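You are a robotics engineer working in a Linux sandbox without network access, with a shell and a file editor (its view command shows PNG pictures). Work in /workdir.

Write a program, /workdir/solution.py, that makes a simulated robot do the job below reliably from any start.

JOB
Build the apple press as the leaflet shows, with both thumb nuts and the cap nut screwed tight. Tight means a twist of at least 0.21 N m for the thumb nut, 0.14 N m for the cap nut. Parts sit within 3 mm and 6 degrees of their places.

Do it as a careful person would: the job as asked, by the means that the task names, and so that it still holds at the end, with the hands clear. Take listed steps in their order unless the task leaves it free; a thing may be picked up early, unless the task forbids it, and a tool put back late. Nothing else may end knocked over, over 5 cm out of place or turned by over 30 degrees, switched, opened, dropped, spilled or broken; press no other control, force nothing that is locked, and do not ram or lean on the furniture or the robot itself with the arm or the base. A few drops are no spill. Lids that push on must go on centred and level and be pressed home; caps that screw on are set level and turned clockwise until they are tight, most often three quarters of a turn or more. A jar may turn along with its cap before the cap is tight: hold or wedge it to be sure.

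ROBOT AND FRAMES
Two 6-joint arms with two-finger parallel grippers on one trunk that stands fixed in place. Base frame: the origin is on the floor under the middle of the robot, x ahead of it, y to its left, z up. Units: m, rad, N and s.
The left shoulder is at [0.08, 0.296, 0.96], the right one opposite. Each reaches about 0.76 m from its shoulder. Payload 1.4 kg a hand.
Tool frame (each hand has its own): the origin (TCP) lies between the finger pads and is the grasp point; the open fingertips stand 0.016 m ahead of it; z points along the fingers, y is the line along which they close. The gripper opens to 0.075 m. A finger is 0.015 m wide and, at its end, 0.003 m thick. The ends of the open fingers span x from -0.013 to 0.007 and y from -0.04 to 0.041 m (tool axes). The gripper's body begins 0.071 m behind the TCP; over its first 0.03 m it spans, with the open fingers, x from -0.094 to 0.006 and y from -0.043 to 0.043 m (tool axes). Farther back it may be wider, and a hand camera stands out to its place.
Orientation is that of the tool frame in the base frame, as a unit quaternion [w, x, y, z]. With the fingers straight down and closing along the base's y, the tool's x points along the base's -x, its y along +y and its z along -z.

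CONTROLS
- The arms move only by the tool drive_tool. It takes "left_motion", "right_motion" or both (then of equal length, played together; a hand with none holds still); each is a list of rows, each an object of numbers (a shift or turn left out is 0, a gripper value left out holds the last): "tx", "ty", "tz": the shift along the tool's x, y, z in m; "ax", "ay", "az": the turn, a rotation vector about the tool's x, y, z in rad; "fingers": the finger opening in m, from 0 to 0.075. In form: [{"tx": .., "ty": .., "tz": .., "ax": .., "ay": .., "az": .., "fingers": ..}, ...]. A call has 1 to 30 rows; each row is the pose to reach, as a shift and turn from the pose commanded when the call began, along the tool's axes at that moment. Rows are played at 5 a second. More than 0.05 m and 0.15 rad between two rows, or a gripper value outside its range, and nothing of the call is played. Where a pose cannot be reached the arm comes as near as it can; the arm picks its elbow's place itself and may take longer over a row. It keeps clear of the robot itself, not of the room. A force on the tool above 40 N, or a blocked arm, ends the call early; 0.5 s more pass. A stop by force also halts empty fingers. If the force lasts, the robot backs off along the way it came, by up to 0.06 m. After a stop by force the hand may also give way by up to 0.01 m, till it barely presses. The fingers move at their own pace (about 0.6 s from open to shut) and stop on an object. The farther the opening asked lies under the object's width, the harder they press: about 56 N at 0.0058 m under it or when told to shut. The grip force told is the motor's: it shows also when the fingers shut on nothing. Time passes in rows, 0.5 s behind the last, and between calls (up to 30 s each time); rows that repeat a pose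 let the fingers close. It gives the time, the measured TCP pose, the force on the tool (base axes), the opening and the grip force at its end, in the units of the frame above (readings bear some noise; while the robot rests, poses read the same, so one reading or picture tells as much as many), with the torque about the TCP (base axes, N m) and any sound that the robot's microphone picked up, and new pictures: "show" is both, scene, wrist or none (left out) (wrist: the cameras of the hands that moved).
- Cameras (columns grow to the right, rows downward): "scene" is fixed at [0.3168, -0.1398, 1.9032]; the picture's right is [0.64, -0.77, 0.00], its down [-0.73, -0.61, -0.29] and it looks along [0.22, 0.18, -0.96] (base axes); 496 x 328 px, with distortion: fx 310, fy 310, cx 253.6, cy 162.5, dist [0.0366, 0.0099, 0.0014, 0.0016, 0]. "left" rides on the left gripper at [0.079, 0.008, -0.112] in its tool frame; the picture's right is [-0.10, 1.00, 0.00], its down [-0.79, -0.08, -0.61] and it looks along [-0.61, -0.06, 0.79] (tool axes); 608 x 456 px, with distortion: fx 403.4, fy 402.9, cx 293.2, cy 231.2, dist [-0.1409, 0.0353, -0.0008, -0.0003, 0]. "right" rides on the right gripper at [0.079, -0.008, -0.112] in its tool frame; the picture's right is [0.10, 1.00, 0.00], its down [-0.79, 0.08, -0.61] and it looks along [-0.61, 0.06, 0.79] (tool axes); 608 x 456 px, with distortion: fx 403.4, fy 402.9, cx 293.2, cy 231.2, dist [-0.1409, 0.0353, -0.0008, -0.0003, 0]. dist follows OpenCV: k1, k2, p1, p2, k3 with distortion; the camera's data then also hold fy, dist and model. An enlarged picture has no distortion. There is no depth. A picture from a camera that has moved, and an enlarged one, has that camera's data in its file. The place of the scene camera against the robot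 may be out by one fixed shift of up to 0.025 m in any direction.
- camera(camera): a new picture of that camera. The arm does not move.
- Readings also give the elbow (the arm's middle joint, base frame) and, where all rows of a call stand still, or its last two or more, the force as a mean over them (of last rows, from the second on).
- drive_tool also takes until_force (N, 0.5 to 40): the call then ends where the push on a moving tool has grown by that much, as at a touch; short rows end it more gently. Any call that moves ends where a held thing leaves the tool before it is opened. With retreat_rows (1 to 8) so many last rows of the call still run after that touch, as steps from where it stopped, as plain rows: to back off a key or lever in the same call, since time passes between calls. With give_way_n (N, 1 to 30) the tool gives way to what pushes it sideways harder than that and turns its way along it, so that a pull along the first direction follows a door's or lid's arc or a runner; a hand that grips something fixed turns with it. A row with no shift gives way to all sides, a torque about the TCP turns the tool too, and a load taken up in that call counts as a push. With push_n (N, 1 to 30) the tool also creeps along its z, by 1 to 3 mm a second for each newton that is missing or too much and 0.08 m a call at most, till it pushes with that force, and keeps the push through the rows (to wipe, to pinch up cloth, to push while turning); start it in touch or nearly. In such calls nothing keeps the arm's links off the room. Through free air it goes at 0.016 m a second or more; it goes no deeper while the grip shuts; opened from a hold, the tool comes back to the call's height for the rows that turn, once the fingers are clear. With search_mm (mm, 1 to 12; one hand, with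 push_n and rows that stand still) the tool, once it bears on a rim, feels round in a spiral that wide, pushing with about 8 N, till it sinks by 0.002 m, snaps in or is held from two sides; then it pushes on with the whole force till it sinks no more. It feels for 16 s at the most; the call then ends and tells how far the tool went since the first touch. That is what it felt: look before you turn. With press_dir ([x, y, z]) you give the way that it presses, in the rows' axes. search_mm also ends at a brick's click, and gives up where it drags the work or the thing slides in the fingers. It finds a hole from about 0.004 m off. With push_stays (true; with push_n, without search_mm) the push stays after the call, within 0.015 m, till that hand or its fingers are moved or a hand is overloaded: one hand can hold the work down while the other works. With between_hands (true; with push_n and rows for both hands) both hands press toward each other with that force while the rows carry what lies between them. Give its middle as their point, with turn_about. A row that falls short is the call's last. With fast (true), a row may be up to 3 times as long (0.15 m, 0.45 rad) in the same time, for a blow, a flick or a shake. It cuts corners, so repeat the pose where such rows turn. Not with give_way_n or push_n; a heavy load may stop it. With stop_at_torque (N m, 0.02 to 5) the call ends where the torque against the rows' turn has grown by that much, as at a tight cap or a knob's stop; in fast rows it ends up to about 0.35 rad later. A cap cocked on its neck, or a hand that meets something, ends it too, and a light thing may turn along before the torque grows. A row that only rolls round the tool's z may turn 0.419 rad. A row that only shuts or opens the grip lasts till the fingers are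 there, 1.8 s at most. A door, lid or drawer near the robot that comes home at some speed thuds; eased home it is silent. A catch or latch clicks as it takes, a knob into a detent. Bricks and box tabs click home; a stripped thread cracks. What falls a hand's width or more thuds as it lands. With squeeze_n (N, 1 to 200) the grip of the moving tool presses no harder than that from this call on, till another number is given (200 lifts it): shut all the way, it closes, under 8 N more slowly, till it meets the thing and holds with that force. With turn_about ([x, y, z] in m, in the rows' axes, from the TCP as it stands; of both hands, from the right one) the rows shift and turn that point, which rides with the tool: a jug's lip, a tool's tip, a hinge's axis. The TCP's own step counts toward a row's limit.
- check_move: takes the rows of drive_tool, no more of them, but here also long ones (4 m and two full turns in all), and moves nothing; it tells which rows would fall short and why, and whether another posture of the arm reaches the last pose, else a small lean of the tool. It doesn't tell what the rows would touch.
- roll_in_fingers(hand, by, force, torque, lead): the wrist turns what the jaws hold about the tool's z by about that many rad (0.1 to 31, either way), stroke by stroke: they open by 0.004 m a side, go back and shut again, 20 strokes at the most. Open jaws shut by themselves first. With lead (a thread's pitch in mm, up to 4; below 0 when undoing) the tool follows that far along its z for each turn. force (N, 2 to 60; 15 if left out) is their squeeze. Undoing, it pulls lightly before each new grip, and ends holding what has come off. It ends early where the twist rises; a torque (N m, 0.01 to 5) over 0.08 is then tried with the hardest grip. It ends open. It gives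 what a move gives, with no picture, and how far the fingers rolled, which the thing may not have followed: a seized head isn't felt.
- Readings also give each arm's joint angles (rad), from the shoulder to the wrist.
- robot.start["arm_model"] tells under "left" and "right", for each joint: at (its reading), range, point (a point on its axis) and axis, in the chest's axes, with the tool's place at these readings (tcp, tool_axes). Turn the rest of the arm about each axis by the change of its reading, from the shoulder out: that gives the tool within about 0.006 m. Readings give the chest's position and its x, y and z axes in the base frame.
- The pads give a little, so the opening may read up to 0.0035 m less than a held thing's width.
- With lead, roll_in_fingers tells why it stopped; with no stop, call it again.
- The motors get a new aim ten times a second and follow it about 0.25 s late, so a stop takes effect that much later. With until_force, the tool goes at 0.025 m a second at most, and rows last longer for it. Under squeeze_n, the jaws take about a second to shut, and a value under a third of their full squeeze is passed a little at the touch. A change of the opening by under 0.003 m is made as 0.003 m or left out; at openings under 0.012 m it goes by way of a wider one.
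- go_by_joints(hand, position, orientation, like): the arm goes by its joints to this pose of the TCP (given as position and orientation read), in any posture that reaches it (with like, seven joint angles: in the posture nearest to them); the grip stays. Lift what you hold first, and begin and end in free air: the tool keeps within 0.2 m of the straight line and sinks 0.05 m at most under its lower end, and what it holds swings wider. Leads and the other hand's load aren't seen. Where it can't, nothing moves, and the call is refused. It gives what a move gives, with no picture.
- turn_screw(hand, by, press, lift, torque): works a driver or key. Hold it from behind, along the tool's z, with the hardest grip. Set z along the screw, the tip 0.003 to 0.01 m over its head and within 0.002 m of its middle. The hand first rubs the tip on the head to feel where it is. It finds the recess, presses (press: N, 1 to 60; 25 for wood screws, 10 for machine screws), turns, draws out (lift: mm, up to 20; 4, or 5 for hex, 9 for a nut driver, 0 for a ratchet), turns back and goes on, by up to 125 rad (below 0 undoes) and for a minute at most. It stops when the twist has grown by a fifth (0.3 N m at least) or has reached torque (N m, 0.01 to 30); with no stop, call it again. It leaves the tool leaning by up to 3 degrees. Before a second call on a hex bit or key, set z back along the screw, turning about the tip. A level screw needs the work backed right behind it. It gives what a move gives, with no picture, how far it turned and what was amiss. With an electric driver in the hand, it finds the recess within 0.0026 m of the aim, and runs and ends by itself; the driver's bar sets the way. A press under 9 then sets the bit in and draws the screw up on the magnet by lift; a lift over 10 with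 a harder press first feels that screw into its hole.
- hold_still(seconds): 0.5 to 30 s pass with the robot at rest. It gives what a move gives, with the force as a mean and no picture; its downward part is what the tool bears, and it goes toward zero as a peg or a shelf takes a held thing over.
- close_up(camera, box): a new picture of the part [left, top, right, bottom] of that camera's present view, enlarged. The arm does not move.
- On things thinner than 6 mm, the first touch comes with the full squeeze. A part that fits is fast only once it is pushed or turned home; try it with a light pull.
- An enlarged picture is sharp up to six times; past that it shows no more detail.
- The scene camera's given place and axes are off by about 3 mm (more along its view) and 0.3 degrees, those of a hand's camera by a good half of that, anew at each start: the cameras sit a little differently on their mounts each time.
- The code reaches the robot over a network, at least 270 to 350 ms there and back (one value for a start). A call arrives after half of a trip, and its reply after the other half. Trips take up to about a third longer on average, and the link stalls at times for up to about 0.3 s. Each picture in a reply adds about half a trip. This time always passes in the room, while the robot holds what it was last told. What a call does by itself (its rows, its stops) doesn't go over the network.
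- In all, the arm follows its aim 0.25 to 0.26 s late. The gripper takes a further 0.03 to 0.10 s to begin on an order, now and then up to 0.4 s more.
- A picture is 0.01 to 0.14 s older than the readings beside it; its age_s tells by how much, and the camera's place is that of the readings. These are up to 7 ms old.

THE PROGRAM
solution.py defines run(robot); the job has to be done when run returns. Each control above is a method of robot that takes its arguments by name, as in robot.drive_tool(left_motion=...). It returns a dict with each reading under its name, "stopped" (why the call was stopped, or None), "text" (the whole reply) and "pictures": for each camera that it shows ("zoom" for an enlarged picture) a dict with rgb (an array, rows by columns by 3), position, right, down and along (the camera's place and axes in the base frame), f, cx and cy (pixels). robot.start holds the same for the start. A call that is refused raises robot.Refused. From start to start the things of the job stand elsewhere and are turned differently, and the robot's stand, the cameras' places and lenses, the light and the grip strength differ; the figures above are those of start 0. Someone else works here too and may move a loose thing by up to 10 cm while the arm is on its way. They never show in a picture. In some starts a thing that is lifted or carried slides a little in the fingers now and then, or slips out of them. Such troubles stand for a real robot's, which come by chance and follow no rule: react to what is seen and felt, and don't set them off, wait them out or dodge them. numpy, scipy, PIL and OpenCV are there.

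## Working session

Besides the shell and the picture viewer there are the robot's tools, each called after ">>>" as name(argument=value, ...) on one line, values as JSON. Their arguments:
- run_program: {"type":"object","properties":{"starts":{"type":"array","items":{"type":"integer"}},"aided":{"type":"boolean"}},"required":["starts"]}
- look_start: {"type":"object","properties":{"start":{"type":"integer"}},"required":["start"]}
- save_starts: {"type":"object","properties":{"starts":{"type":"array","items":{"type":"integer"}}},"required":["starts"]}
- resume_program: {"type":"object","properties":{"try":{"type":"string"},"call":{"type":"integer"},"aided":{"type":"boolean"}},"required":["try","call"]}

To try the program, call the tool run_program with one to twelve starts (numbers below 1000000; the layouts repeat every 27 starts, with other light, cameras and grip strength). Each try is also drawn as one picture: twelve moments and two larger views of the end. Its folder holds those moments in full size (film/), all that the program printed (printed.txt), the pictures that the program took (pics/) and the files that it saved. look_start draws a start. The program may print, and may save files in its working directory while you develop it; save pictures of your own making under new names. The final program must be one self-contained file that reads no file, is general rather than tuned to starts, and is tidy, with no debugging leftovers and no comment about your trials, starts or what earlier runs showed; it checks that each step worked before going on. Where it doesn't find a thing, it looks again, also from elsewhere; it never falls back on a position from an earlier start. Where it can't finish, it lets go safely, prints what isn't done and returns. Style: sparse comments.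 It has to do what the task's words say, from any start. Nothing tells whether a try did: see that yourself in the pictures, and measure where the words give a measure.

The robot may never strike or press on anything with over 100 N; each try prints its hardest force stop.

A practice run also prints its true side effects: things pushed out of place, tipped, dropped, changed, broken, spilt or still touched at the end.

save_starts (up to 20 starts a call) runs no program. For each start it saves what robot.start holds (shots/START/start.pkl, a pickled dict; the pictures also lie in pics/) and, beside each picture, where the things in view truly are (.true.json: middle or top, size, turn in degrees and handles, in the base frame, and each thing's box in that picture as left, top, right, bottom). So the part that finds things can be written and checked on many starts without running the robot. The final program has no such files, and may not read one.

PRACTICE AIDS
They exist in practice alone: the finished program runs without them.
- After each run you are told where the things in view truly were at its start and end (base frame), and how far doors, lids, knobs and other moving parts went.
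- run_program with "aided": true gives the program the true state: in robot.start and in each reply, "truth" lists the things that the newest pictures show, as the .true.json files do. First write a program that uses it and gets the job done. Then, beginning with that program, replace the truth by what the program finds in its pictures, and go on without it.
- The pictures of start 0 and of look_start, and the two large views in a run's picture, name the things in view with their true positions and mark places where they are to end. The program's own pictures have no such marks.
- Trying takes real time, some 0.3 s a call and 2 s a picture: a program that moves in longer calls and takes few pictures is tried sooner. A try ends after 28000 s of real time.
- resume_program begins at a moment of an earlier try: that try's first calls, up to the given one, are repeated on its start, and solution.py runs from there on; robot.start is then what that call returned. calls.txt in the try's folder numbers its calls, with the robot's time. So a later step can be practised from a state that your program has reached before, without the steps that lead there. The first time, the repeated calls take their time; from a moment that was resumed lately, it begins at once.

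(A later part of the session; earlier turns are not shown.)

>>> run_program(starts=[136,137,138,139,140,141,142,143,144,145,146,147], aided=false)

```text
start 136: the program ran to its end; ended at 1540 s after 716 calls; force stops 0; side effects: none; picture: runs/046_start136/film.png
truly, at the start (base frame, m): press stand middle [0.64, -0.041, 0.846], turned -93.0 degrees; socket ring middle [0.674, -0.285, 0.75], turned -91.0 degrees; oak stave middle [0.418, 0.318, 0.805], turned -71.0 degrees; oak stave middle [0.484, 0.341, 0.805], turned -71.0 degrees; oak stave middle [0.434, 0.271, 0.805], turned -71.0 degrees; oak stave middle [0.5, 0.294, 0.805], turned -71.0 degrees; oak stave middle [0.516, 0.246, 0.805], turned -71.0 degrees; oak stave middle [0.45, 0.224, 0.805], turned -71.0 degrees; oak stave middle [0.466, 0.176, 0.805], turned -71.0 degrees; oak stave middle [0.533, 0.199, 0.805], turned -71.0 degrees; basket hoop middle [0.693, -0.454, 0.753], turned -115.0 degrees; pressing plate middle [0.455, -0.164, 0.774], turned -94.0 degrees; press beam middle [0.648, 0.222, 0.808], turned -91.0 degrees; hand wheel middle [0.44, -0.404, 0.747], turned -79.0 degrees; thumb nut middle [0.567, -0.234, 0.748], turned -100.0 degrees; thumb nut middle [0.539, -0.29, 0.748], turned -110.0 degrees
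truly, at the end (base frame, m): press stand middle [0.499, -0.014, 0.846], turned -96.0 degrees; socket ring middle [0.51, -0.015, 0.79], turned -51.0 degrees; oak stave middle [0.474, 0.029, 0.835], turned -51.0 degrees; oak stave middle [0.454, -0.009, 0.835], turned 175.0 degrees; oak stave middle [0.505, -0.07, 0.835], turned -96.0 degrees; oak stave middle [0.566, -0.02, 0.835], turned -6.0 degrees; oak stave middle [0.516, 0.042, 0.835], turned -96.0 degrees; oak stave middle [0.467, -0.051, 0.835], turned -141.0 degrees; oak stave middle [0.546, -0.059, 0.835], turned -51.0 degrees; basket hoop middle [0.509, -0.015, 0.887], turned -96.0 degrees; pressing plate middle [0.51, -0.016, 0.835], turned -100.0 degrees; press beam middle [0.511, -0.015, 0.943], turned -96.0 degrees; hand wheel middle [0.51, -0.015, 0.982], turned -6.0 degrees; thumb nut middle [0.521, 0.082, 0.951], turned 81.0 degrees; thumb nut middle [0.501, -0.113, 0.951], turned 54.0 degrees; cap nut middle [0.511, -0.015, 1.001], turned 120.0 degrees
Setback: the plate is not where it was.
The apple press is built.

start 137: the program ran to its end; ended at 1744 s after 802 calls; force stops 0; side effects: none; picture: runs/046_start137/film.png
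truly, at the start (base frame, m): press stand middle [0.617, -0.055, 0.846], turned -94.0 degrees; socket ring middle [0.711, -0.261, 0.75], turned -90.0 degrees; oak stave middle [0.452, 0.342, 0.805], turned -91.0 degrees; oak stave middle [0.522, 0.34, 0.805], turned -91.0 degrees; oak stave middle [0.451, 0.292, 0.805], turned -91.0 degrees; oak stave middle [0.521, 0.29, 0.805], turned -91.0 degrees; oak stave middle [0.52, 0.24, 0.805], turned -91.0 degrees; oak stave middle [0.45, 0.242, 0.805], turned -91.0 degrees; oak stave middle [0.449, 0.192, 0.805], turned -91.0 degrees; oak stave middle [0.519, 0.19, 0.805], turned -91.0 degrees; basket hoop middle [0.706, -0.456, 0.753], turned -106.0 degrees; pressing plate middle [0.438, -0.17, 0.774], turned -92.0 degrees; press beam middle [0.673, 0.234, 0.808], turned -124.0 degrees; hand wheel middle [0.445, -0.399, 0.747], turned -82.0 degrees; thumb nut middle [0.514, -0.266, 0.748], turned -73.0 degrees; thumb nut middle [0.608, -0.304, 0.748], turned -107.0 degrees
truly, at the end (base frame, m): press stand middle [0.484, -0.02, 0.846], turned -101.0 degrees; socket ring middle [0.495, -0.022, 0.79], turned -102.0 degrees; oak stave middle [0.507, 0.034, 0.835], turned -101.0 degrees; oak stave middle [0.485, -0.076, 0.835], turned -102.0 degrees; oak stave middle [0.464, 0.026, 0.835], turned -57.0 degrees; oak stave middle [0.543, 0.009, 0.835], turned -147.0 degrees; oak stave middle [0.44, -0.01, 0.835], turned 169.0 degrees; oak stave middle [0.448, -0.053, 0.835], turned -146.0 degrees; oak stave middle [0.527, -0.069, 0.835], turned -56.0 degrees; basket hoop middle [0.494, -0.022, 0.887], turned -102.0 degrees; pressing plate middle [0.495, -0.023, 0.835], turned -105.0 degrees; press beam middle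 [0.495, -0.022, 0.943], turned -101.0 degrees; hand wheel middle [0.495, -0.022, 0.982], turned -11.0 degrees; thumb nut middle [0.515, 0.074, 0.951], turned 97.0 degrees; thumb nut middle [0.477, -0.118, 0.951], turned 83.0 degrees; cap nut middle [0.495, -0.022, 1.001], turned 159.0 degrees
Setback: the ring is not where it was.
Setback: the thumb nut has slipped from the fingers.
Setback: the wheel has slipped from the fingers.
The apple press is built.

start 138: the program ran to its end; ended at 1548 s after 684 calls; force stops 0; side effects: none; picture: runs/046_start138/film.png
truly, at the start (base frame, m): press stand middle [0.612, 0.012, 0.846], turned -94.0 degrees; socket ring middle [0.707, -0.209, 0.75], turned -93.0 degrees; oak stave middle [0.428, 0.347, 0.805], turned -91.0 degrees; oak stave middle [0.498, 0.346, 0.805], turned -91.0 degrees; oak stave middle [0.427, 0.297, 0.805], turned -91.0 degrees; oak stave middle [0.497, 0.296, 0.805], turned -91.0 degrees; oak stave middle [0.496, 0.246, 0.805], turned -91.0 degrees; oak stave middle [0.426, 0.247, 0.805], turned -91.0 degrees; oak stave middle [0.425, 0.197, 0.805], turned -91.0 degrees; oak stave middle [0.495, 0.196, 0.805], turned -91.0 degrees; basket hoop middle [0.715, -0.399, 0.753], turned -78.0 degrees; pressing plate middle [0.42, -0.14, 0.774], turned -97.0 degrees; press beam middle [0.612, 0.325, 0.808], turned -92.0 degrees; hand wheel middle [0.438, -0.34, 0.747], turned -70.0 degrees; thumb nut middle [0.568, -0.198, 0.748], turned -73.0 degrees; thumb nut middle [0.553, -0.286, 0.748], turned -76.0 degrees
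truly, at the end (base frame, m): press stand middle [0.499, 0.013, 0.846], turned -90.0 degrees; socket ring middle [0.51, 0.013, 0.79], turned -90.0 degrees; oak stave middle [0.51, 0.071, 0.835], turned -90.0 degrees; oak stave middle [0.567, 0.014, 0.835], turned 180.0 degrees; oak stave middle [0.471, 0.053, 0.835], turned -45.0 degrees; oak stave middle [0.551, 0.054, 0.835], turned -135.0 degrees; oak stave middle [0.51, -0.043, 0.835], turned -90.0 degrees; oak stave middle [0.453, 0.014, 0.835], turned 180.0 degrees; oak stave middle [0.47, -0.027, 0.835], turned -135.0 degrees; oak stave middle [0.55, -0.027, 0.835], turned -45.0 degrees; basket hoop middle [0.509, 0.013, 0.887], turned -45.0 degrees; pressing plate middle [0.51, 0.012, 0.835], turned -111.0 degrees; press beam middle [0.51, 0.013, 0.943], turned -90.0 degrees; hand wheel middle [0.509, 0.013, 0.982], turned 1.0 degrees; thumb nut middle [0.511, 0.111, 0.951], turned 76.0 degrees; thumb nut middle [0.51, -0.085, 0.951], turned 103.0 degrees
Setback: the right arm fell short.
The apple press is built.

start 139: the program ran to its end; ended at 1709 s after 783 calls; force stops 0; side effects: none; picture: runs/046_start139/film.png
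truly, at the start (base frame, m): press stand middle [0.619, 0.008, 0.846], turned -82.0 degrees; socket ring middle [0.718, -0.226, 0.75], turned -101.0 degrees; oak stave middle [0.471, 0.368, 0.805], turned -102.0 degrees; oak stave middle [0.54, 0.353, 0.805], turned -102.0 degrees; oak stave middle [0.461, 0.319, 0.805], turned -102.0 degrees; oak stave middle [0.529, 0.304, 0.805], turned -102.0 degrees; oak stave middle [0.519, 0.255, 0.805], turned -102.0 degrees; oak stave middle [0.45, 0.27, 0.805], turned -102.0 degrees; oak stave middle [0.44, 0.221, 0.805], turned -102.0 degrees; oak stave middle [0.508, 0.206, 0.805], turned -102.0 degrees; basket hoop middle [0.72, -0.407, 0.753], turned -118.0 degrees; pressing plate middle [0.451, -0.209, 0.774], turned -91.0 degrees; press beam middle [0.681, 0.298, 0.808], turned -80.0 degrees; hand wheel middle [0.444, -0.366, 0.747], turned -81.0 degrees; thumb nut middle [0.538, -0.219, 0.748], turned -70.0 degrees; thumb nut middle [0.598, -0.195, 0.748], turned -106.0 degrees
truly, at the end (base frame, m): press stand middle [0.488, -0.004, 0.846], turned -85.0 degrees; socket ring middle [0.499, -0.003, 0.79], turned -85.0 degrees; oak stave middle [0.462, -0.046, 0.835], turned -130.0 degrees; oak stave middle [0.542, -0.039, 0.835], turned 140.0 degrees; oak stave middle [0.494, 0.054, 0.835], turned -85.0 degrees; oak stave middle [0.556, 0.002, 0.835], turned -175.0 degrees; oak stave middle [0.504, -0.059, 0.835], turned -85.0 degrees; oak stave middle [0.442, -0.008, 0.835], turned -175.0 degrees; oak stave middle [0.455, 0.033, 0.835], turned -40.0 degrees; oak stave middle [0.536, 0.041, 0.835], turned -130.0 degrees; basket hoop middle [0.498, -0.002, 0.887], turned -85.0 degrees; pressing plate middle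 [0.498, -0.004, 0.835], turned -57.0 degrees; press beam middle [0.499, -0.003, 0.943], turned -85.0 degrees; hand wheel middle [0.498, -0.004, 0.982], turned 8.0 degrees; thumb nut middle [0.491, 0.094, 0.951], turned 85.0 degrees; thumb nut middle [0.508, -0.101, 0.951], turned 55.0 degrees
Setback: the fingers met something at the stand.
Setback: the fingers met something at the beam.
The apple press is built.

start 140: the program ran to its end; ended at 1615 s after 745 calls; force stops 0; side effects: none; picture: runs/046_start140/film.png
truly, at the start (base frame, m): press stand middle [0.555, -0.007, 0.846], turned -94.0 degrees; socket ring middle [0.601, -0.227, 0.75], turned -97.0 degrees; oak stave middle [0.423, 0.337, 0.805], turned -99.0 degrees; oak stave middle [0.492, 0.326, 0.805], turned -99.0 degrees; oak stave middle [0.415, 0.288, 0.805], turned -99.0 degrees; oak stave middle [0.484, 0.277, 0.805], turned -99.0 degrees; oak stave middle [0.476, 0.227, 0.805], turned -99.0 degrees; oak stave middle [0.407, 0.239, 0.805], turned -99.0 degrees; oak stave middle [0.399, 0.189, 0.805], turned -99.0 degrees; oak stave middle [0.468, 0.178, 0.805], turned -99.0 degrees; basket hoop middle [0.549, -0.448, 0.753], turned -101.0 degrees; pressing plate middle [0.357, -0.134, 0.774], turned -87.0 degrees; press beam middle [0.647, 0.295, 0.808], turned -83.0 degrees; hand wheel middle [0.385, -0.34, 0.747], turned -72.0 degrees; thumb nut middle [0.447, -0.214, 0.748], turned -78.0 degrees; thumb nut middle [0.49, -0.27, 0.748], turned -90.0 degrees
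truly, at the end (base frame, m): press stand middle [0.48, -0.01, 0.846], turned -91.0 degrees; socket ring middle [0.491, -0.01, 0.79], turned -46.0 degrees; oak stave middle [0.451, -0.05, 0.835], turned -135.0 degrees; oak stave middle [0.531, -0.051, 0.835], turned 134.0 degrees; oak stave middle [0.434, -0.009, 0.835], turned 179.0 degrees; oak stave middle [0.491, -0.065, 0.835], turned -91.0 degrees; oak stave middle [0.451, 0.03, 0.835], turned -46.0 degrees; oak stave middle [0.493, 0.047, 0.835], turned -91.0 degrees; oak stave middle [0.549, -0.011, 0.835], turned 179.0 degrees; basket hoop middle [0.491, -0.01, 0.887], turned -91.0 degrees; pressing plate middle [0.492, -0.011, 0.835], turned -89.0 degrees; press beam middle [0.491, -0.01, 0.943], turned -91.0 degrees; hand wheel middle [0.491, -0.01, 0.982], turned -2.0 degrees; thumb nut middle [0.494, 0.087, 0.951], turned 103.0 degrees; thumb nut middle [0.491, -0.109, 0.951], turned 96.0 degrees; cap nut middle [0.491, -0.01, 1.001], turned 137.0 degrees
Setback: the ring is not where it was.
The apple press is built.

start 141: the program ran to its end; ended at 1715 s after 761 calls; force stops 0; side effects: none; picture: runs/046_start141/film.png
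truly, at the start (base frame, m): press stand middle [0.55, 0.013, 0.846], turned -82.0 degrees; socket ring middle [0.667, -0.218, 0.75], turned -90.0 degrees; oak stave middle [0.404, 0.369, 0.805], turned -105.0 degrees; oak stave middle [0.472, 0.351, 0.805], turned -105.0 degrees; oak stave middle [0.391, 0.321, 0.805], turned -105.0 degrees; oak stave middle [0.459, 0.303, 0.805], turned -105.0 degrees; oak stave middle [0.446, 0.254, 0.805], turned -105.0 degrees; oak stave middle [0.378, 0.272, 0.805], turned -105.0 degrees; oak stave middle [0.366, 0.224, 0.805], turned -105.0 degrees; oak stave middle [0.433, 0.206, 0.805], turned -105.0 degrees; basket hoop middle [0.648, -0.405, 0.753], turned -124.0 degrees; pressing plate middle [0.37, -0.193, 0.774], turned -73.0 degrees; press beam middle [0.723, 0.257, 0.808], turned -90.0 degrees; hand wheel middle [0.39, -0.342, 0.747], turned -78.0 degrees; thumb nut middle [0.514, -0.213, 0.748], turned -84.0 degrees; thumb nut middle [0.545, -0.266, 0.748], turned -74.0 degrees
truly, at the end (base frame, m): press stand middle [0.487, 0.001, 0.846], turned -82.0 degrees; socket ring middle [0.497, 0.003, 0.79], turned -82.0 degrees; oak stave middle [0.464, -0.043, 0.835], turned -127.0 degrees; oak stave middle [0.543, -0.032, 0.835], turned 143.0 degrees; oak stave middle [0.489, 0.058, 0.835], turned -82.0 degrees; oak stave middle [0.554, 0.011, 0.835], turned -172.0 degrees; oak stave middle [0.505, -0.052, 0.835], turned -82.0 degrees; oak stave middle [0.441, -0.005, 0.835], turned -171.0 degrees; oak stave middle [0.451, 0.036, 0.835], turned 143.0 degrees; basket hoop middle [0.497, 0.003, 0.887], turned -82.0 degrees; pressing plate middle [0.497, 0.001, 0.835], turned -47.0 degrees; press beam middle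 [0.498, 0.002, 0.943], turned -82.0 degrees; hand wheel middle [0.497, 0.002, 0.982], turned 7.0 degrees; thumb nut middle [0.484, 0.099, 0.951], turned 76.0 degrees; thumb nut middle [0.513, -0.095, 0.951], turned 89.0 degrees; cap nut middle [0.498, 0.002, 1.001], turned 134.0 degrees
Setback: the hoop has slipped from the fingers.
Setback: the wheel has slipped from the fingers.
The apple press is built.

start 142: the program ran to its end; ended at 1673 s after 751 calls; force stops 0; side effects: none; picture: runs/046_start142/film.png
truly, at the start (base frame, m): press stand middle [0.603, -0.019, 0.846], turned -90.0 degrees; socket ring middle [0.667, -0.221, 0.75], turned -90.0 degrees; oak stave middle [0.448, 0.339, 0.805], turned -91.0 degrees; oak stave middle [0.518, 0.338, 0.805], turned -91.0 degrees; oak stave middle [0.447, 0.289, 0.805], turned -91.0 degrees; oak stave middle [0.517, 0.288, 0.805], turned -91.0 degrees; oak stave middle [0.516, 0.238, 0.805], turned -91.0 degrees; oak stave middle [0.446, 0.239, 0.805], turned -91.0 degrees; oak stave middle [0.445, 0.189, 0.805], turned -91.0 degrees; oak stave middle [0.515, 0.188, 0.805], turned -91.0 degrees; basket hoop middle [0.689, -0.433, 0.753], turned -134.0 degrees; pressing plate middle [0.42, -0.169, 0.774], turned -104.0 degrees; press beam middle [0.672, 0.259, 0.808], turned -121.0 degrees; hand wheel middle [0.442, -0.361, 0.747], turned -75.0 degrees; thumb nut middle [0.555, -0.214, 0.748], turned -88.0 degrees; thumb nut middle [0.553, -0.287, 0.748], turned -97.0 degrees
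truly, at the end (base frame, m): press stand middle [0.476, -0.001, 0.846], turned -93.0 degrees; socket ring middle [0.487, -0.001, 0.79], turned -93.0 degrees; oak stave middle [0.43, 0.002, 0.835], turned 178.0 degrees; oak stave middle [0.484, -0.058, 0.835], turned -93.0 degrees; oak stave middle [0.449, 0.041, 0.835], turned -48.0 degrees; oak stave middle [0.529, 0.038, 0.835], turned -137.0 degrees; oak stave middle [0.544, -0.003, 0.835], turned 178.0 degrees; oak stave middle [0.489, 0.056, 0.835], turned -92.0 degrees; oak stave middle [0.445, -0.039, 0.835], turned -137.0 degrees; oak stave middle [0.525, -0.043, 0.835], turned -47.0 degrees; basket hoop middle [0.486, -0.001, 0.887], turned -92.0 degrees; pressing plate middle [0.487, -0.002, 0.835], turned -78.0 degrees; press beam middle [0.487, -0.002, 0.943], turned -93.0 degrees; hand wheel middle [0.487, -0.001, 0.982], turned -4.0 degrees; thumb nut middle [0.492, 0.096, 0.951], turned 87.0 degrees; thumb nut middle [0.483, -0.099, 0.951], turned 81.0 degrees
Setback: the thumb nut has slipped from the fingers.
The apple press is built.

start 143: the program ran to its end; ended at 1516 s after 706 calls; force stops 0; side effects: none; picture: runs/046_start143/film.png
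truly, at the start (base frame, m): press stand middle [0.655, -0.052, 0.846], turned -77.0 degrees; socket ring middle [0.664, -0.299, 0.75], turned -78.0 degrees; oak stave middle [0.444, 0.287, 0.805], turned -77.0 degrees; oak stave middle [0.512, 0.303, 0.805], turned -77.0 degrees; oak stave middle [0.455, 0.239, 0.805], turned -77.0 degrees; oak stave middle [0.523, 0.254, 0.805], turned -77.0 degrees; oak stave middle [0.534, 0.205, 0.805], turned -77.0 degrees; oak stave middle [0.466, 0.19, 0.805], turned -77.0 degrees; oak stave middle [0.477, 0.141, 0.805], turned -77.0 degrees; oak stave middle [0.545, 0.157, 0.805], turned -77.0 degrees; basket hoop middle [0.684, -0.493, 0.753], turned -70.0 degrees; pressing plate middle [0.409, -0.227, 0.774], turned -94.0 degrees; press beam middle [0.696, 0.256, 0.808], turned -113.0 degrees; hand wheel middle [0.438, -0.39, 0.747], turned -70.0 degrees; thumb nut middle [0.45, -0.124, 0.748], turned -120.0 degrees; thumb nut middle [0.524, -0.251, 0.748], turned -107.0 degrees
truly, at the end (base frame, m): press stand middle [0.505, -0.013, 0.846], turned -100.0 degrees; socket ring middle [0.516, -0.014, 0.79], turned -55.0 degrees; oak stave middle [0.484, 0.033, 0.835], turned -56.0 degrees; oak stave middle [0.563, 0.018, 0.835], turned -145.0 degrees; oak stave middle [0.46, -0.004, 0.835], turned 169.0 degrees; oak stave middle [0.572, -0.025, 0.835], turned -11.0 degrees; oak stave middle [0.547, -0.06, 0.835], turned -55.0 degrees; oak stave middle [0.526, 0.042, 0.835], turned -100.0 degrees; oak stave middle [0.469, -0.047, 0.835], turned -145.0 degrees; oak stave middle [0.505, -0.07, 0.835], turned -100.0 degrees; basket hoop middle [0.515, -0.015, 0.887], turned -10.0 degrees; pressing plate middle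 [0.515, -0.015, 0.835], turned -74.0 degrees; press beam middle [0.516, -0.014, 0.943], turned -100.0 degrees; hand wheel middle [0.516, -0.014, 0.982], turned -9.0 degrees; thumb nut middle [0.534, 0.082, 0.951], turned 39.0 degrees; thumb nut middle [0.498, -0.111, 0.951], turned 79.0 degrees
The apple press is built.

start 144: the program ran to its end; ended at 1744 s after 785 calls; force stops 0; side effects: none; picture: runs/046_start144/film.png
truly, at the start (base frame, m): press stand middle [0.609, 0.035, 0.846], turned -88.0 degrees; socket ring middle [0.658, -0.185, 0.75], turned -99.0 degrees; oak stave middle [0.45, 0.363, 0.805], turned -105.0 degrees; oak stave middle [0.518, 0.345, 0.805], turned -105.0 degrees; oak stave middle [0.437, 0.314, 0.805], turned -105.0 degrees; oak stave middle [0.505, 0.297, 0.805], turned -105.0 degrees; oak stave middle [0.492, 0.248, 0.805], turned -105.0 degrees; oak stave middle [0.425, 0.266, 0.805], turned -105.0 degrees; oak stave middle [0.412, 0.218, 0.805], turned -105.0 degrees; oak stave middle [0.48, 0.2, 0.805], turned -105.0 degrees; basket hoop middle [0.726, -0.355, 0.753], turned -79.0 degrees; pressing plate middle [0.448, -0.15, 0.774], turned -92.0 degrees; press beam middle [0.619, 0.369, 0.808], turned -87.0 degrees; hand wheel middle [0.438, -0.29, 0.747], turned -70.0 degrees; thumb nut middle [0.41, -0.06, 0.748], turned -61.0 degrees; thumb nut middle [0.542, -0.193, 0.748], turned -101.0 degrees
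truly, at the end (base frame, m): press stand middle [0.51, 0.017, 0.846], turned -82.0 degrees; socket ring middle [0.521, 0.019, 0.79], turned -82.0 degrees; oak stave middle [0.487, -0.027, 0.835], turned -127.0 degrees; oak stave middle [0.566, -0.015, 0.835], turned 143.0 degrees; oak stave middle [0.513, 0.075, 0.835], turned -82.0 degrees; oak stave middle [0.578, 0.027, 0.835], turned -172.0 degrees; oak stave middle [0.529, -0.037, 0.835], turned -82.0 degrees; oak stave middle [0.465, 0.011, 0.835], turned -172.0 degrees; oak stave middle [0.477, 0.052, 0.835], turned 143.0 degrees; oak stave middle [0.555, 0.065, 0.835], turned -127.0 degrees; basket hoop middle [0.521, 0.019, 0.887], turned -37.0 degrees; pressing plate middle [0.521, 0.018, 0.835], turned -99.0 degrees; press beam middle [0.521, 0.019, 0.943], turned -82.0 degrees; hand wheel middle [0.521, 0.019, 0.982], turned 8.0 degrees; thumb nut middle [0.509, 0.116, 0.951], turned 101.0 degrees; thumb nut middle [0.535, -0.079, 0.951], turned 42.0 degrees
Setback: the hoop has slipped from the fingers.
Setback: the wheel has slipped from the fingers.
The apple press is built.

start 145: the program ran to its end; ended at 1582 s after 720 calls; force stops 0; side effects: none; picture: runs/046_start145/film.png
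truly, at the start (base frame, m): press stand middle [0.615, 0.006, 0.846], turned -93.0 degrees; socket ring middle [0.663, -0.213, 0.75], turned -77.0 degrees; oak stave middle [0.382, 0.369, 0.805], turned -101.0 degrees; oak stave middle [0.451, 0.356, 0.805], turned -101.0 degrees; oak stave middle [0.373, 0.32, 0.805], turned -101.0 degrees; oak stave middle [0.442, 0.307, 0.805], turned -101.0 degrees; oak stave middle [0.433, 0.258, 0.805], turned -101.0 degrees; oak stave middle [0.364, 0.271, 0.805], turned -101.0 degrees; oak stave middle [0.355, 0.222, 0.805], turned -101.0 degrees; oak stave middle [0.423, 0.209, 0.805], turned -101.0 degrees; basket hoop middle [0.677, -0.395, 0.753], turned -82.0 degrees; pressing plate middle [0.402, -0.148, 0.774], turned -81.0 degrees; press beam middle [0.61, 0.306, 0.808], turned -114.0 degrees; hand wheel middle [0.391, -0.338, 0.747], turned -80.0 degrees; thumb nut middle [0.524, -0.193, 0.748], turned -112.0 degrees; thumb nut middle [0.482, -0.256, 0.748], turned -90.0 degrees
truly, at the end (base frame, m): press stand middle [0.502, 0.011, 0.846], turned -92.0 degrees; socket ring middle [0.513, 0.011, 0.79], turned -47.0 degrees; oak stave middle [0.471, -0.027, 0.835], turned -137.0 degrees; oak stave middle [0.552, -0.03, 0.835], turned 133.0 degrees; oak stave middle [0.515, 0.068, 0.835], turned -92.0 degrees; oak stave middle [0.511, -0.045, 0.835], turned -92.0 degrees; oak stave middle [0.456, 0.014, 0.835], turned 178.0 degrees; oak stave middle [0.475, 0.053, 0.835], turned -47.0 degrees; basket hoop middle [0.513, 0.011, 0.887], turned -47.0 degrees; pressing plate middle [0.513, 0.011, 0.835], turned -98.0 degrees; press beam middle [0.513, 0.011, 0.943], turned -92.0 degrees; hand wheel middle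 [0.513, 0.011, 0.982], turned -1.0 degrees; thumb nut middle [0.518, 0.109, 0.951], turned 74.0 degrees; thumb nut middle [0.51, -0.087, 0.951], turned 96.0 degrees; cap nut middle [0.513, 0.011, 1.001], turned 137.0 degrees; stave rack middle [0.404, 0.289, 0.753], turned -101.0 degrees
Setback: the fingers met something at the hoop.
Setback: the thumb nut is not where it was.
The apple press is built.

start 146: the program ran to its end; ended at 1594 s after 718 calls; force stops 0; side effects: none; picture: runs/046_start146/film.png
truly, at the start (base frame, m): press stand middle [0.616, 0.041, 0.846], turned -90.0 degrees; socket ring middle [0.696, -0.207, 0.75], turned -80.0 degrees; oak stave middle [0.417, 0.368, 0.805], turned -96.0 degrees; oak stave middle [0.487, 0.36, 0.805], turned -96.0 degrees; oak stave middle [0.412, 0.318, 0.805], turned -96.0 degrees; oak stave middle [0.482, 0.31, 0.805], turned -96.0 degrees; oak stave middle [0.476, 0.261, 0.805], turned -96.0 degrees; oak stave middle [0.407, 0.268, 0.805], turned -96.0 degrees; oak stave middle [0.401, 0.218, 0.805], turned -96.0 degrees; oak stave middle [0.471, 0.211, 0.805], turned -96.0 degrees; basket hoop middle [0.722, -0.388, 0.753], turned -113.0 degrees; pressing plate middle [0.432, -0.128, 0.774], turned -90.0 degrees; press beam middle [0.728, 0.313, 0.808], turned -101.0 degrees; hand wheel middle [0.441, -0.321, 0.747], turned -75.0 degrees; thumb nut middle [0.554, -0.147, 0.748], turned -79.0 degrees; thumb nut middle [0.531, -0.212, 0.748], turned -113.0 degrees
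truly, at the end (base frame, m): press stand middle [0.502, 0.027, 0.846], turned -85.0 degrees; socket ring middle [0.513, 0.028, 0.79], turned -39.0 degrees; oak stave middle [0.476, -0.016, 0.835], turned -129.0 degrees; oak stave middle [0.556, -0.008, 0.835], turned 141.0 degrees; oak stave middle [0.507, 0.085, 0.835], turned -84.0 degrees; oak stave middle [0.569, 0.033, 0.835], turned -174.0 degrees; oak stave middle [0.549, 0.072, 0.835], turned -129.0 degrees; oak stave middle [0.468, 0.064, 0.835], turned -39.0 degrees; oak stave middle [0.456, 0.023, 0.835], turned -174.0 degrees; oak stave middle [0.518, -0.027, 0.835], turned -84.0 degrees; basket hoop middle [0.512, 0.028, 0.887], turned -84.0 degrees; pressing plate middle [0.514, 0.028, 0.835], turned -100.0 degrees; press beam middle [0.512, 0.028, 0.943], turned -85.0 degrees; hand wheel middle [0.512, 0.027, 0.982], turned 6.0 degrees; thumb nut middle [0.504, 0.125, 0.951], turned 72.0 degrees; thumb nut middle [0.523, -0.07, 0.951], turned 41.0 degrees
The apple press is built.

start 147: the program ran to its end; ended at 1693 s after 817 calls; force stops 0; side effects: none; picture: runs/046_start147/film.png
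truly, at the start (base frame, m): press stand middle [0.586, 0.003, 0.846], turned -89.0 degrees; socket ring middle [0.66, -0.245, 0.75], turned -91.0 degrees; oak stave middle [0.506, 0.349, 0.805], turned -117.0 degrees; oak stave middle [0.568, 0.317, 0.805], turned -117.0 degrees; oak stave middle [0.483, 0.304, 0.805], turned -117.0 degrees; oak stave middle [0.545, 0.273, 0.805], turned -117.0 degrees; oak stave middle [0.523, 0.228, 0.805], turned -117.0 degrees; oak stave middle [0.46, 0.26, 0.805], turned -117.0 degrees; oak stave middle [0.438, 0.215, 0.805], turned -117.0 degrees; oak stave middle [0.5, 0.183, 0.805], turned -117.0 degrees; basket hoop middle [0.695, -0.395, 0.753], turned -91.0 degrees; pressing plate middle [0.426, -0.191, 0.774], turned -62.0 degrees; press beam middle [0.756, 0.293, 0.808], turned -70.0 degrees; hand wheel middle [0.429, -0.343, 0.747], turned -72.0 degrees; thumb nut middle [0.536, -0.205, 0.748], turned -87.0 degrees; thumb nut middle [0.543, -0.291, 0.748], turned -103.0 degrees
truly, at the end (base frame, m): press stand middle [0.494, 0.0, 0.846], turned -89.0 degrees; socket ring middle [0.505, 0.0, 0.79], turned -89.0 degrees; oak stave middle [0.466, -0.041, 0.835], turned -134.0 degrees; oak stave middle [0.546, -0.039, 0.835], turned 136.0 degrees; oak stave middle [0.505, 0.057, 0.835], turned -89.0 degrees; oak stave middle [0.562, 0.001, 0.835], turned -179.0 degrees; oak stave middle [0.507, -0.057, 0.835], turned -89.0 degrees; oak stave middle [0.448, 0.0, 0.835], turned -179.0 degrees; oak stave middle [0.464, 0.04, 0.835], turned -44.0 degrees; oak stave middle [0.545, 0.041, 0.835], turned -134.0 degrees; basket hoop middle [0.504, 0.001, 0.887], turned -44.0 degrees; pressing plate middle [0.504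, 0.0, 0.835], turned -59.0 degrees; press beam middle [0.505, 0.0, 0.943], turned -89.0 degrees; hand wheel middle [0.505, 0.0, 0.982], turned 2.0 degrees; thumb nut middle [0.504, 0.098, 0.951], turned 67.0 degrees; thumb nut middle [0.507, -0.098, 0.951], turned 74.0 degrees
The apple press is built.
```

```bash
cd /workdir && python - <<'E'
import cv2, numpy as np, glob
def last(run,k):
    f=sorted(glob.glob(f'runs/046_start{run}/pics/*.png'), key=lambda p:int(p.split('/')[-1].split('_')[0]))
    return f[-k:]
for name,runs in (('a',range(136,142)),('b',range(142,148))):
    tiles=[]
    for r in runs:
        for p in last(r,2):
            i=cv2.imread(p); i=np.uint8(255*(i/255.)**0.75)
            i=cv2.resize(cv2.rotate(i,cv2.ROTATE_180),(440,330),interpolation=cv2.INTER_AREA)
            tiles.append(cv2.putText(i,f'{r} {p.split("/")[-1][:-4]}',(4,18),0,0.6,(0,255,255),2))
    cv2.imwrite(f'tmp/end_{name}.png',np.vstack([np.hstack(tiles[k:k+4]) for k in range(0,12,4)]))
tiles=[]
for r in range(136,148):
    i=cv2.imread(sorted(glob.glob(f'runs/046_start{r}/film/*.png'))[-1])
    tiles.append(cv2.putText(cv2.resize(i,(496,328)),str(r),(4,18),0,0.6,(0,255,255),2))
cv2.imwrite('tmp/end_c.png',np.vstack([np.hstack(tiles[k:k+3]) for k in range(0,12,3)]))
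E
```

```text
(no output)
```

View /workdir/tmp/end_a.png

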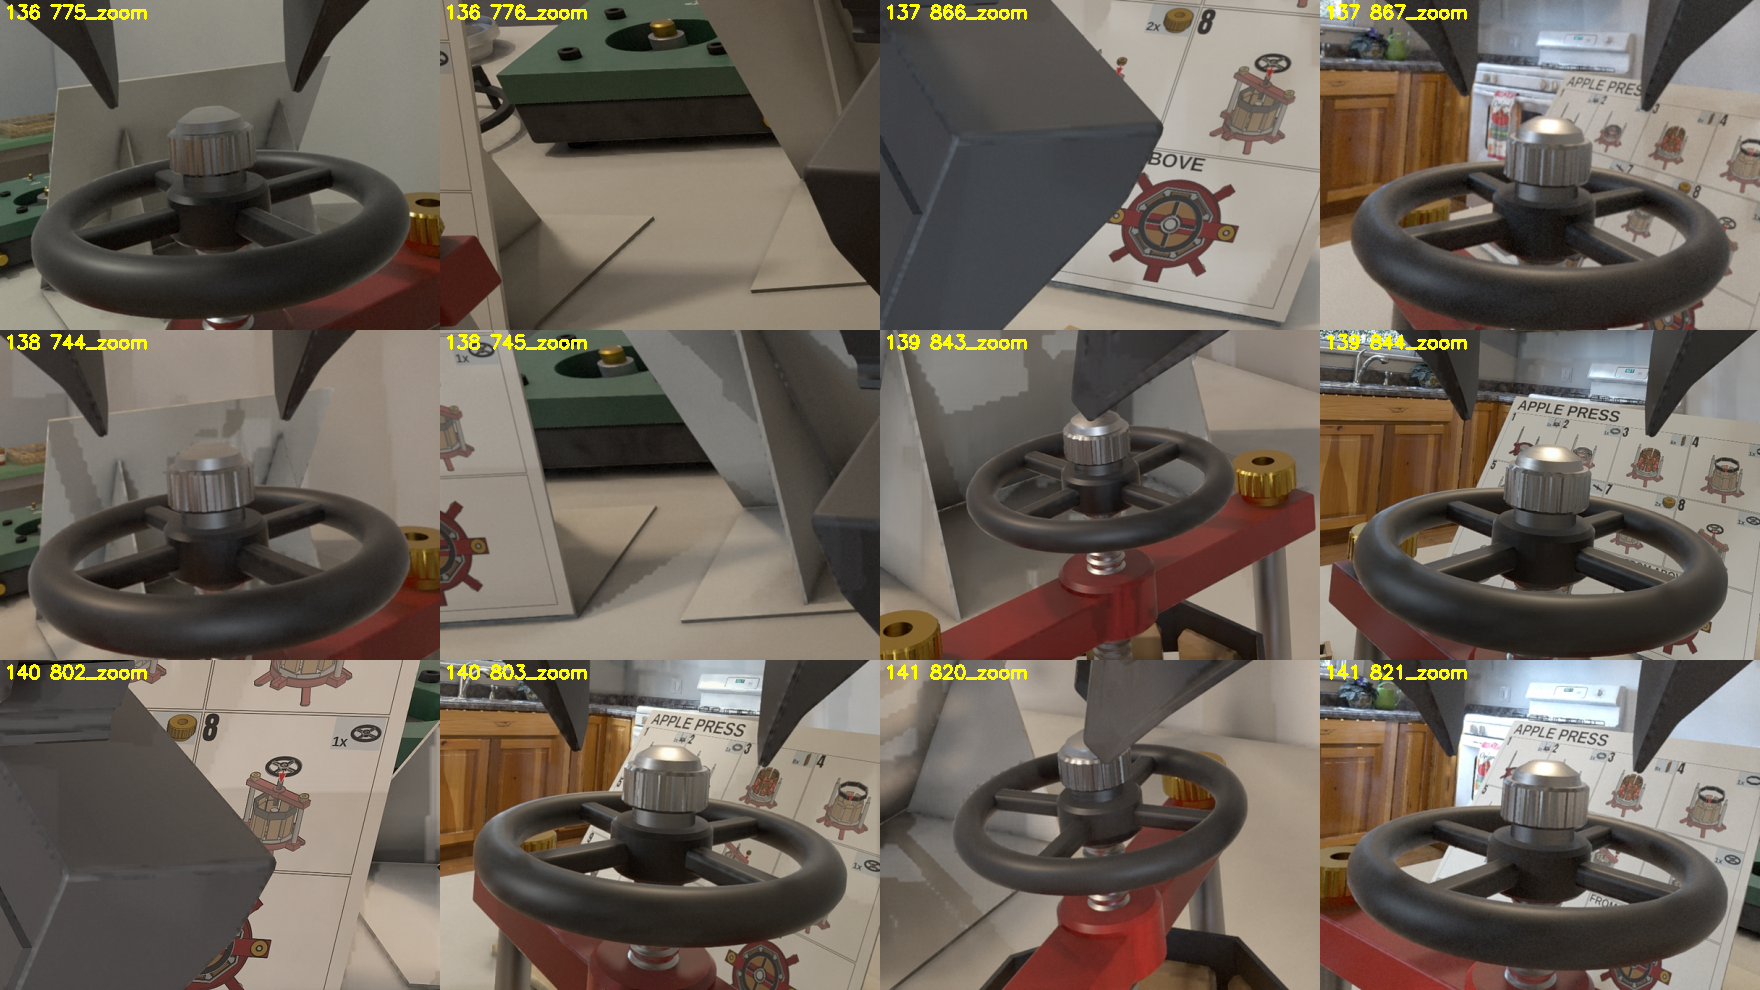

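View /workdir/tmp/end_b.png

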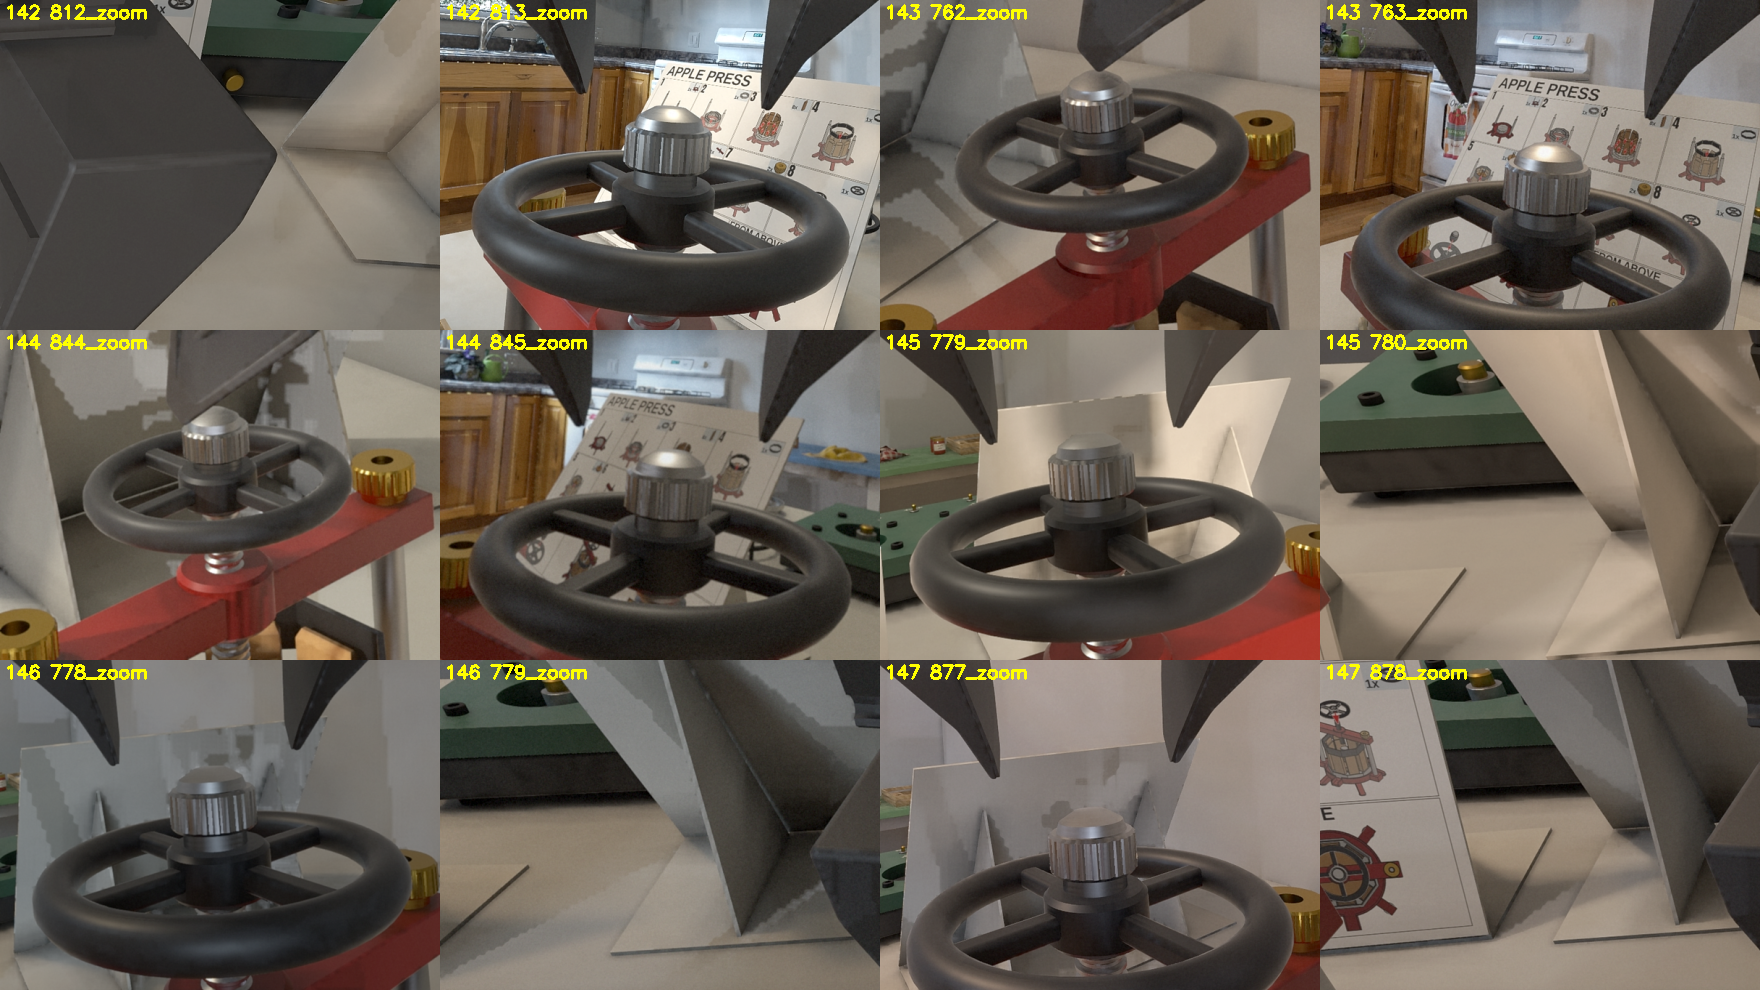

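View /workdir/tmp/end_c.png

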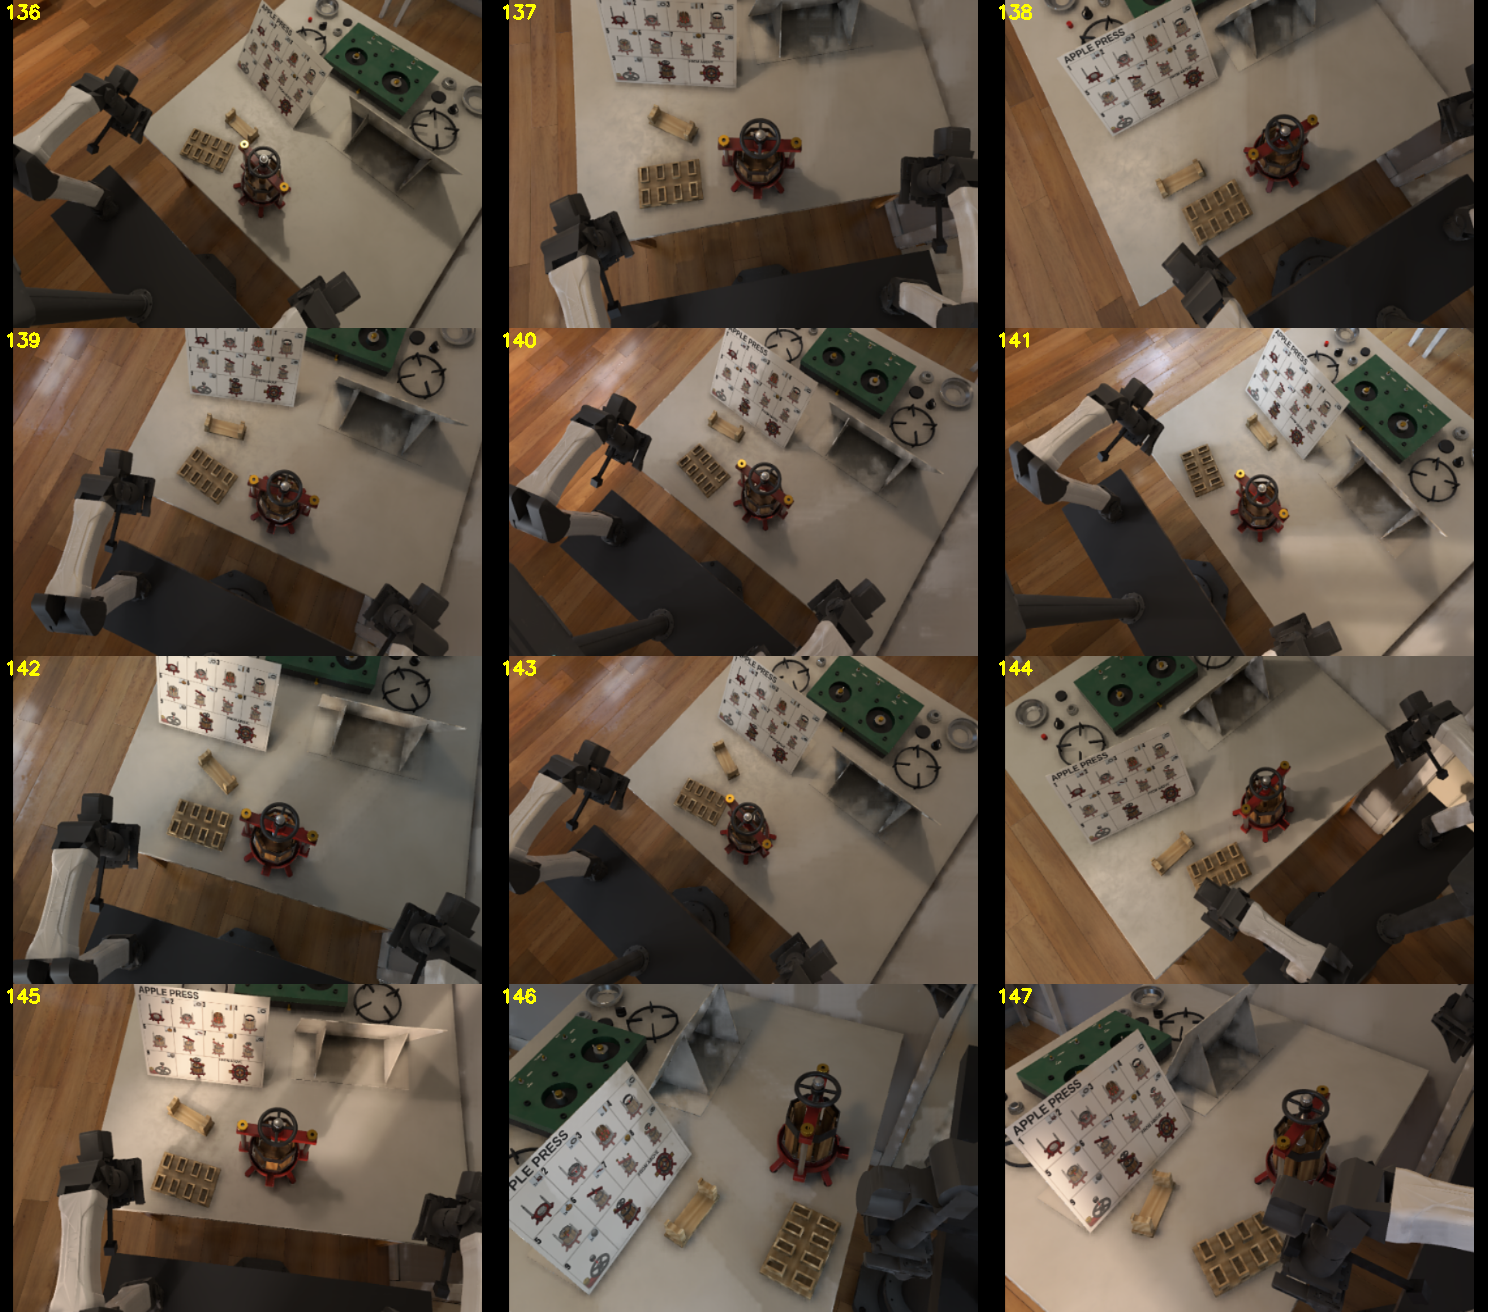

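```bash
cd /workdir && cmp solution.py bak/final_046.py && echo "same as tested build" && python3 -c "import ast;ast.parse(open('solution.py').read());print('parses')" && wc -l solution.py && grep -nE "open\(|truth|pickle|imwrite|\.save\(|np\.load" solution.py | head
```

```text
same as tested build
parses
2789 solution.py
```

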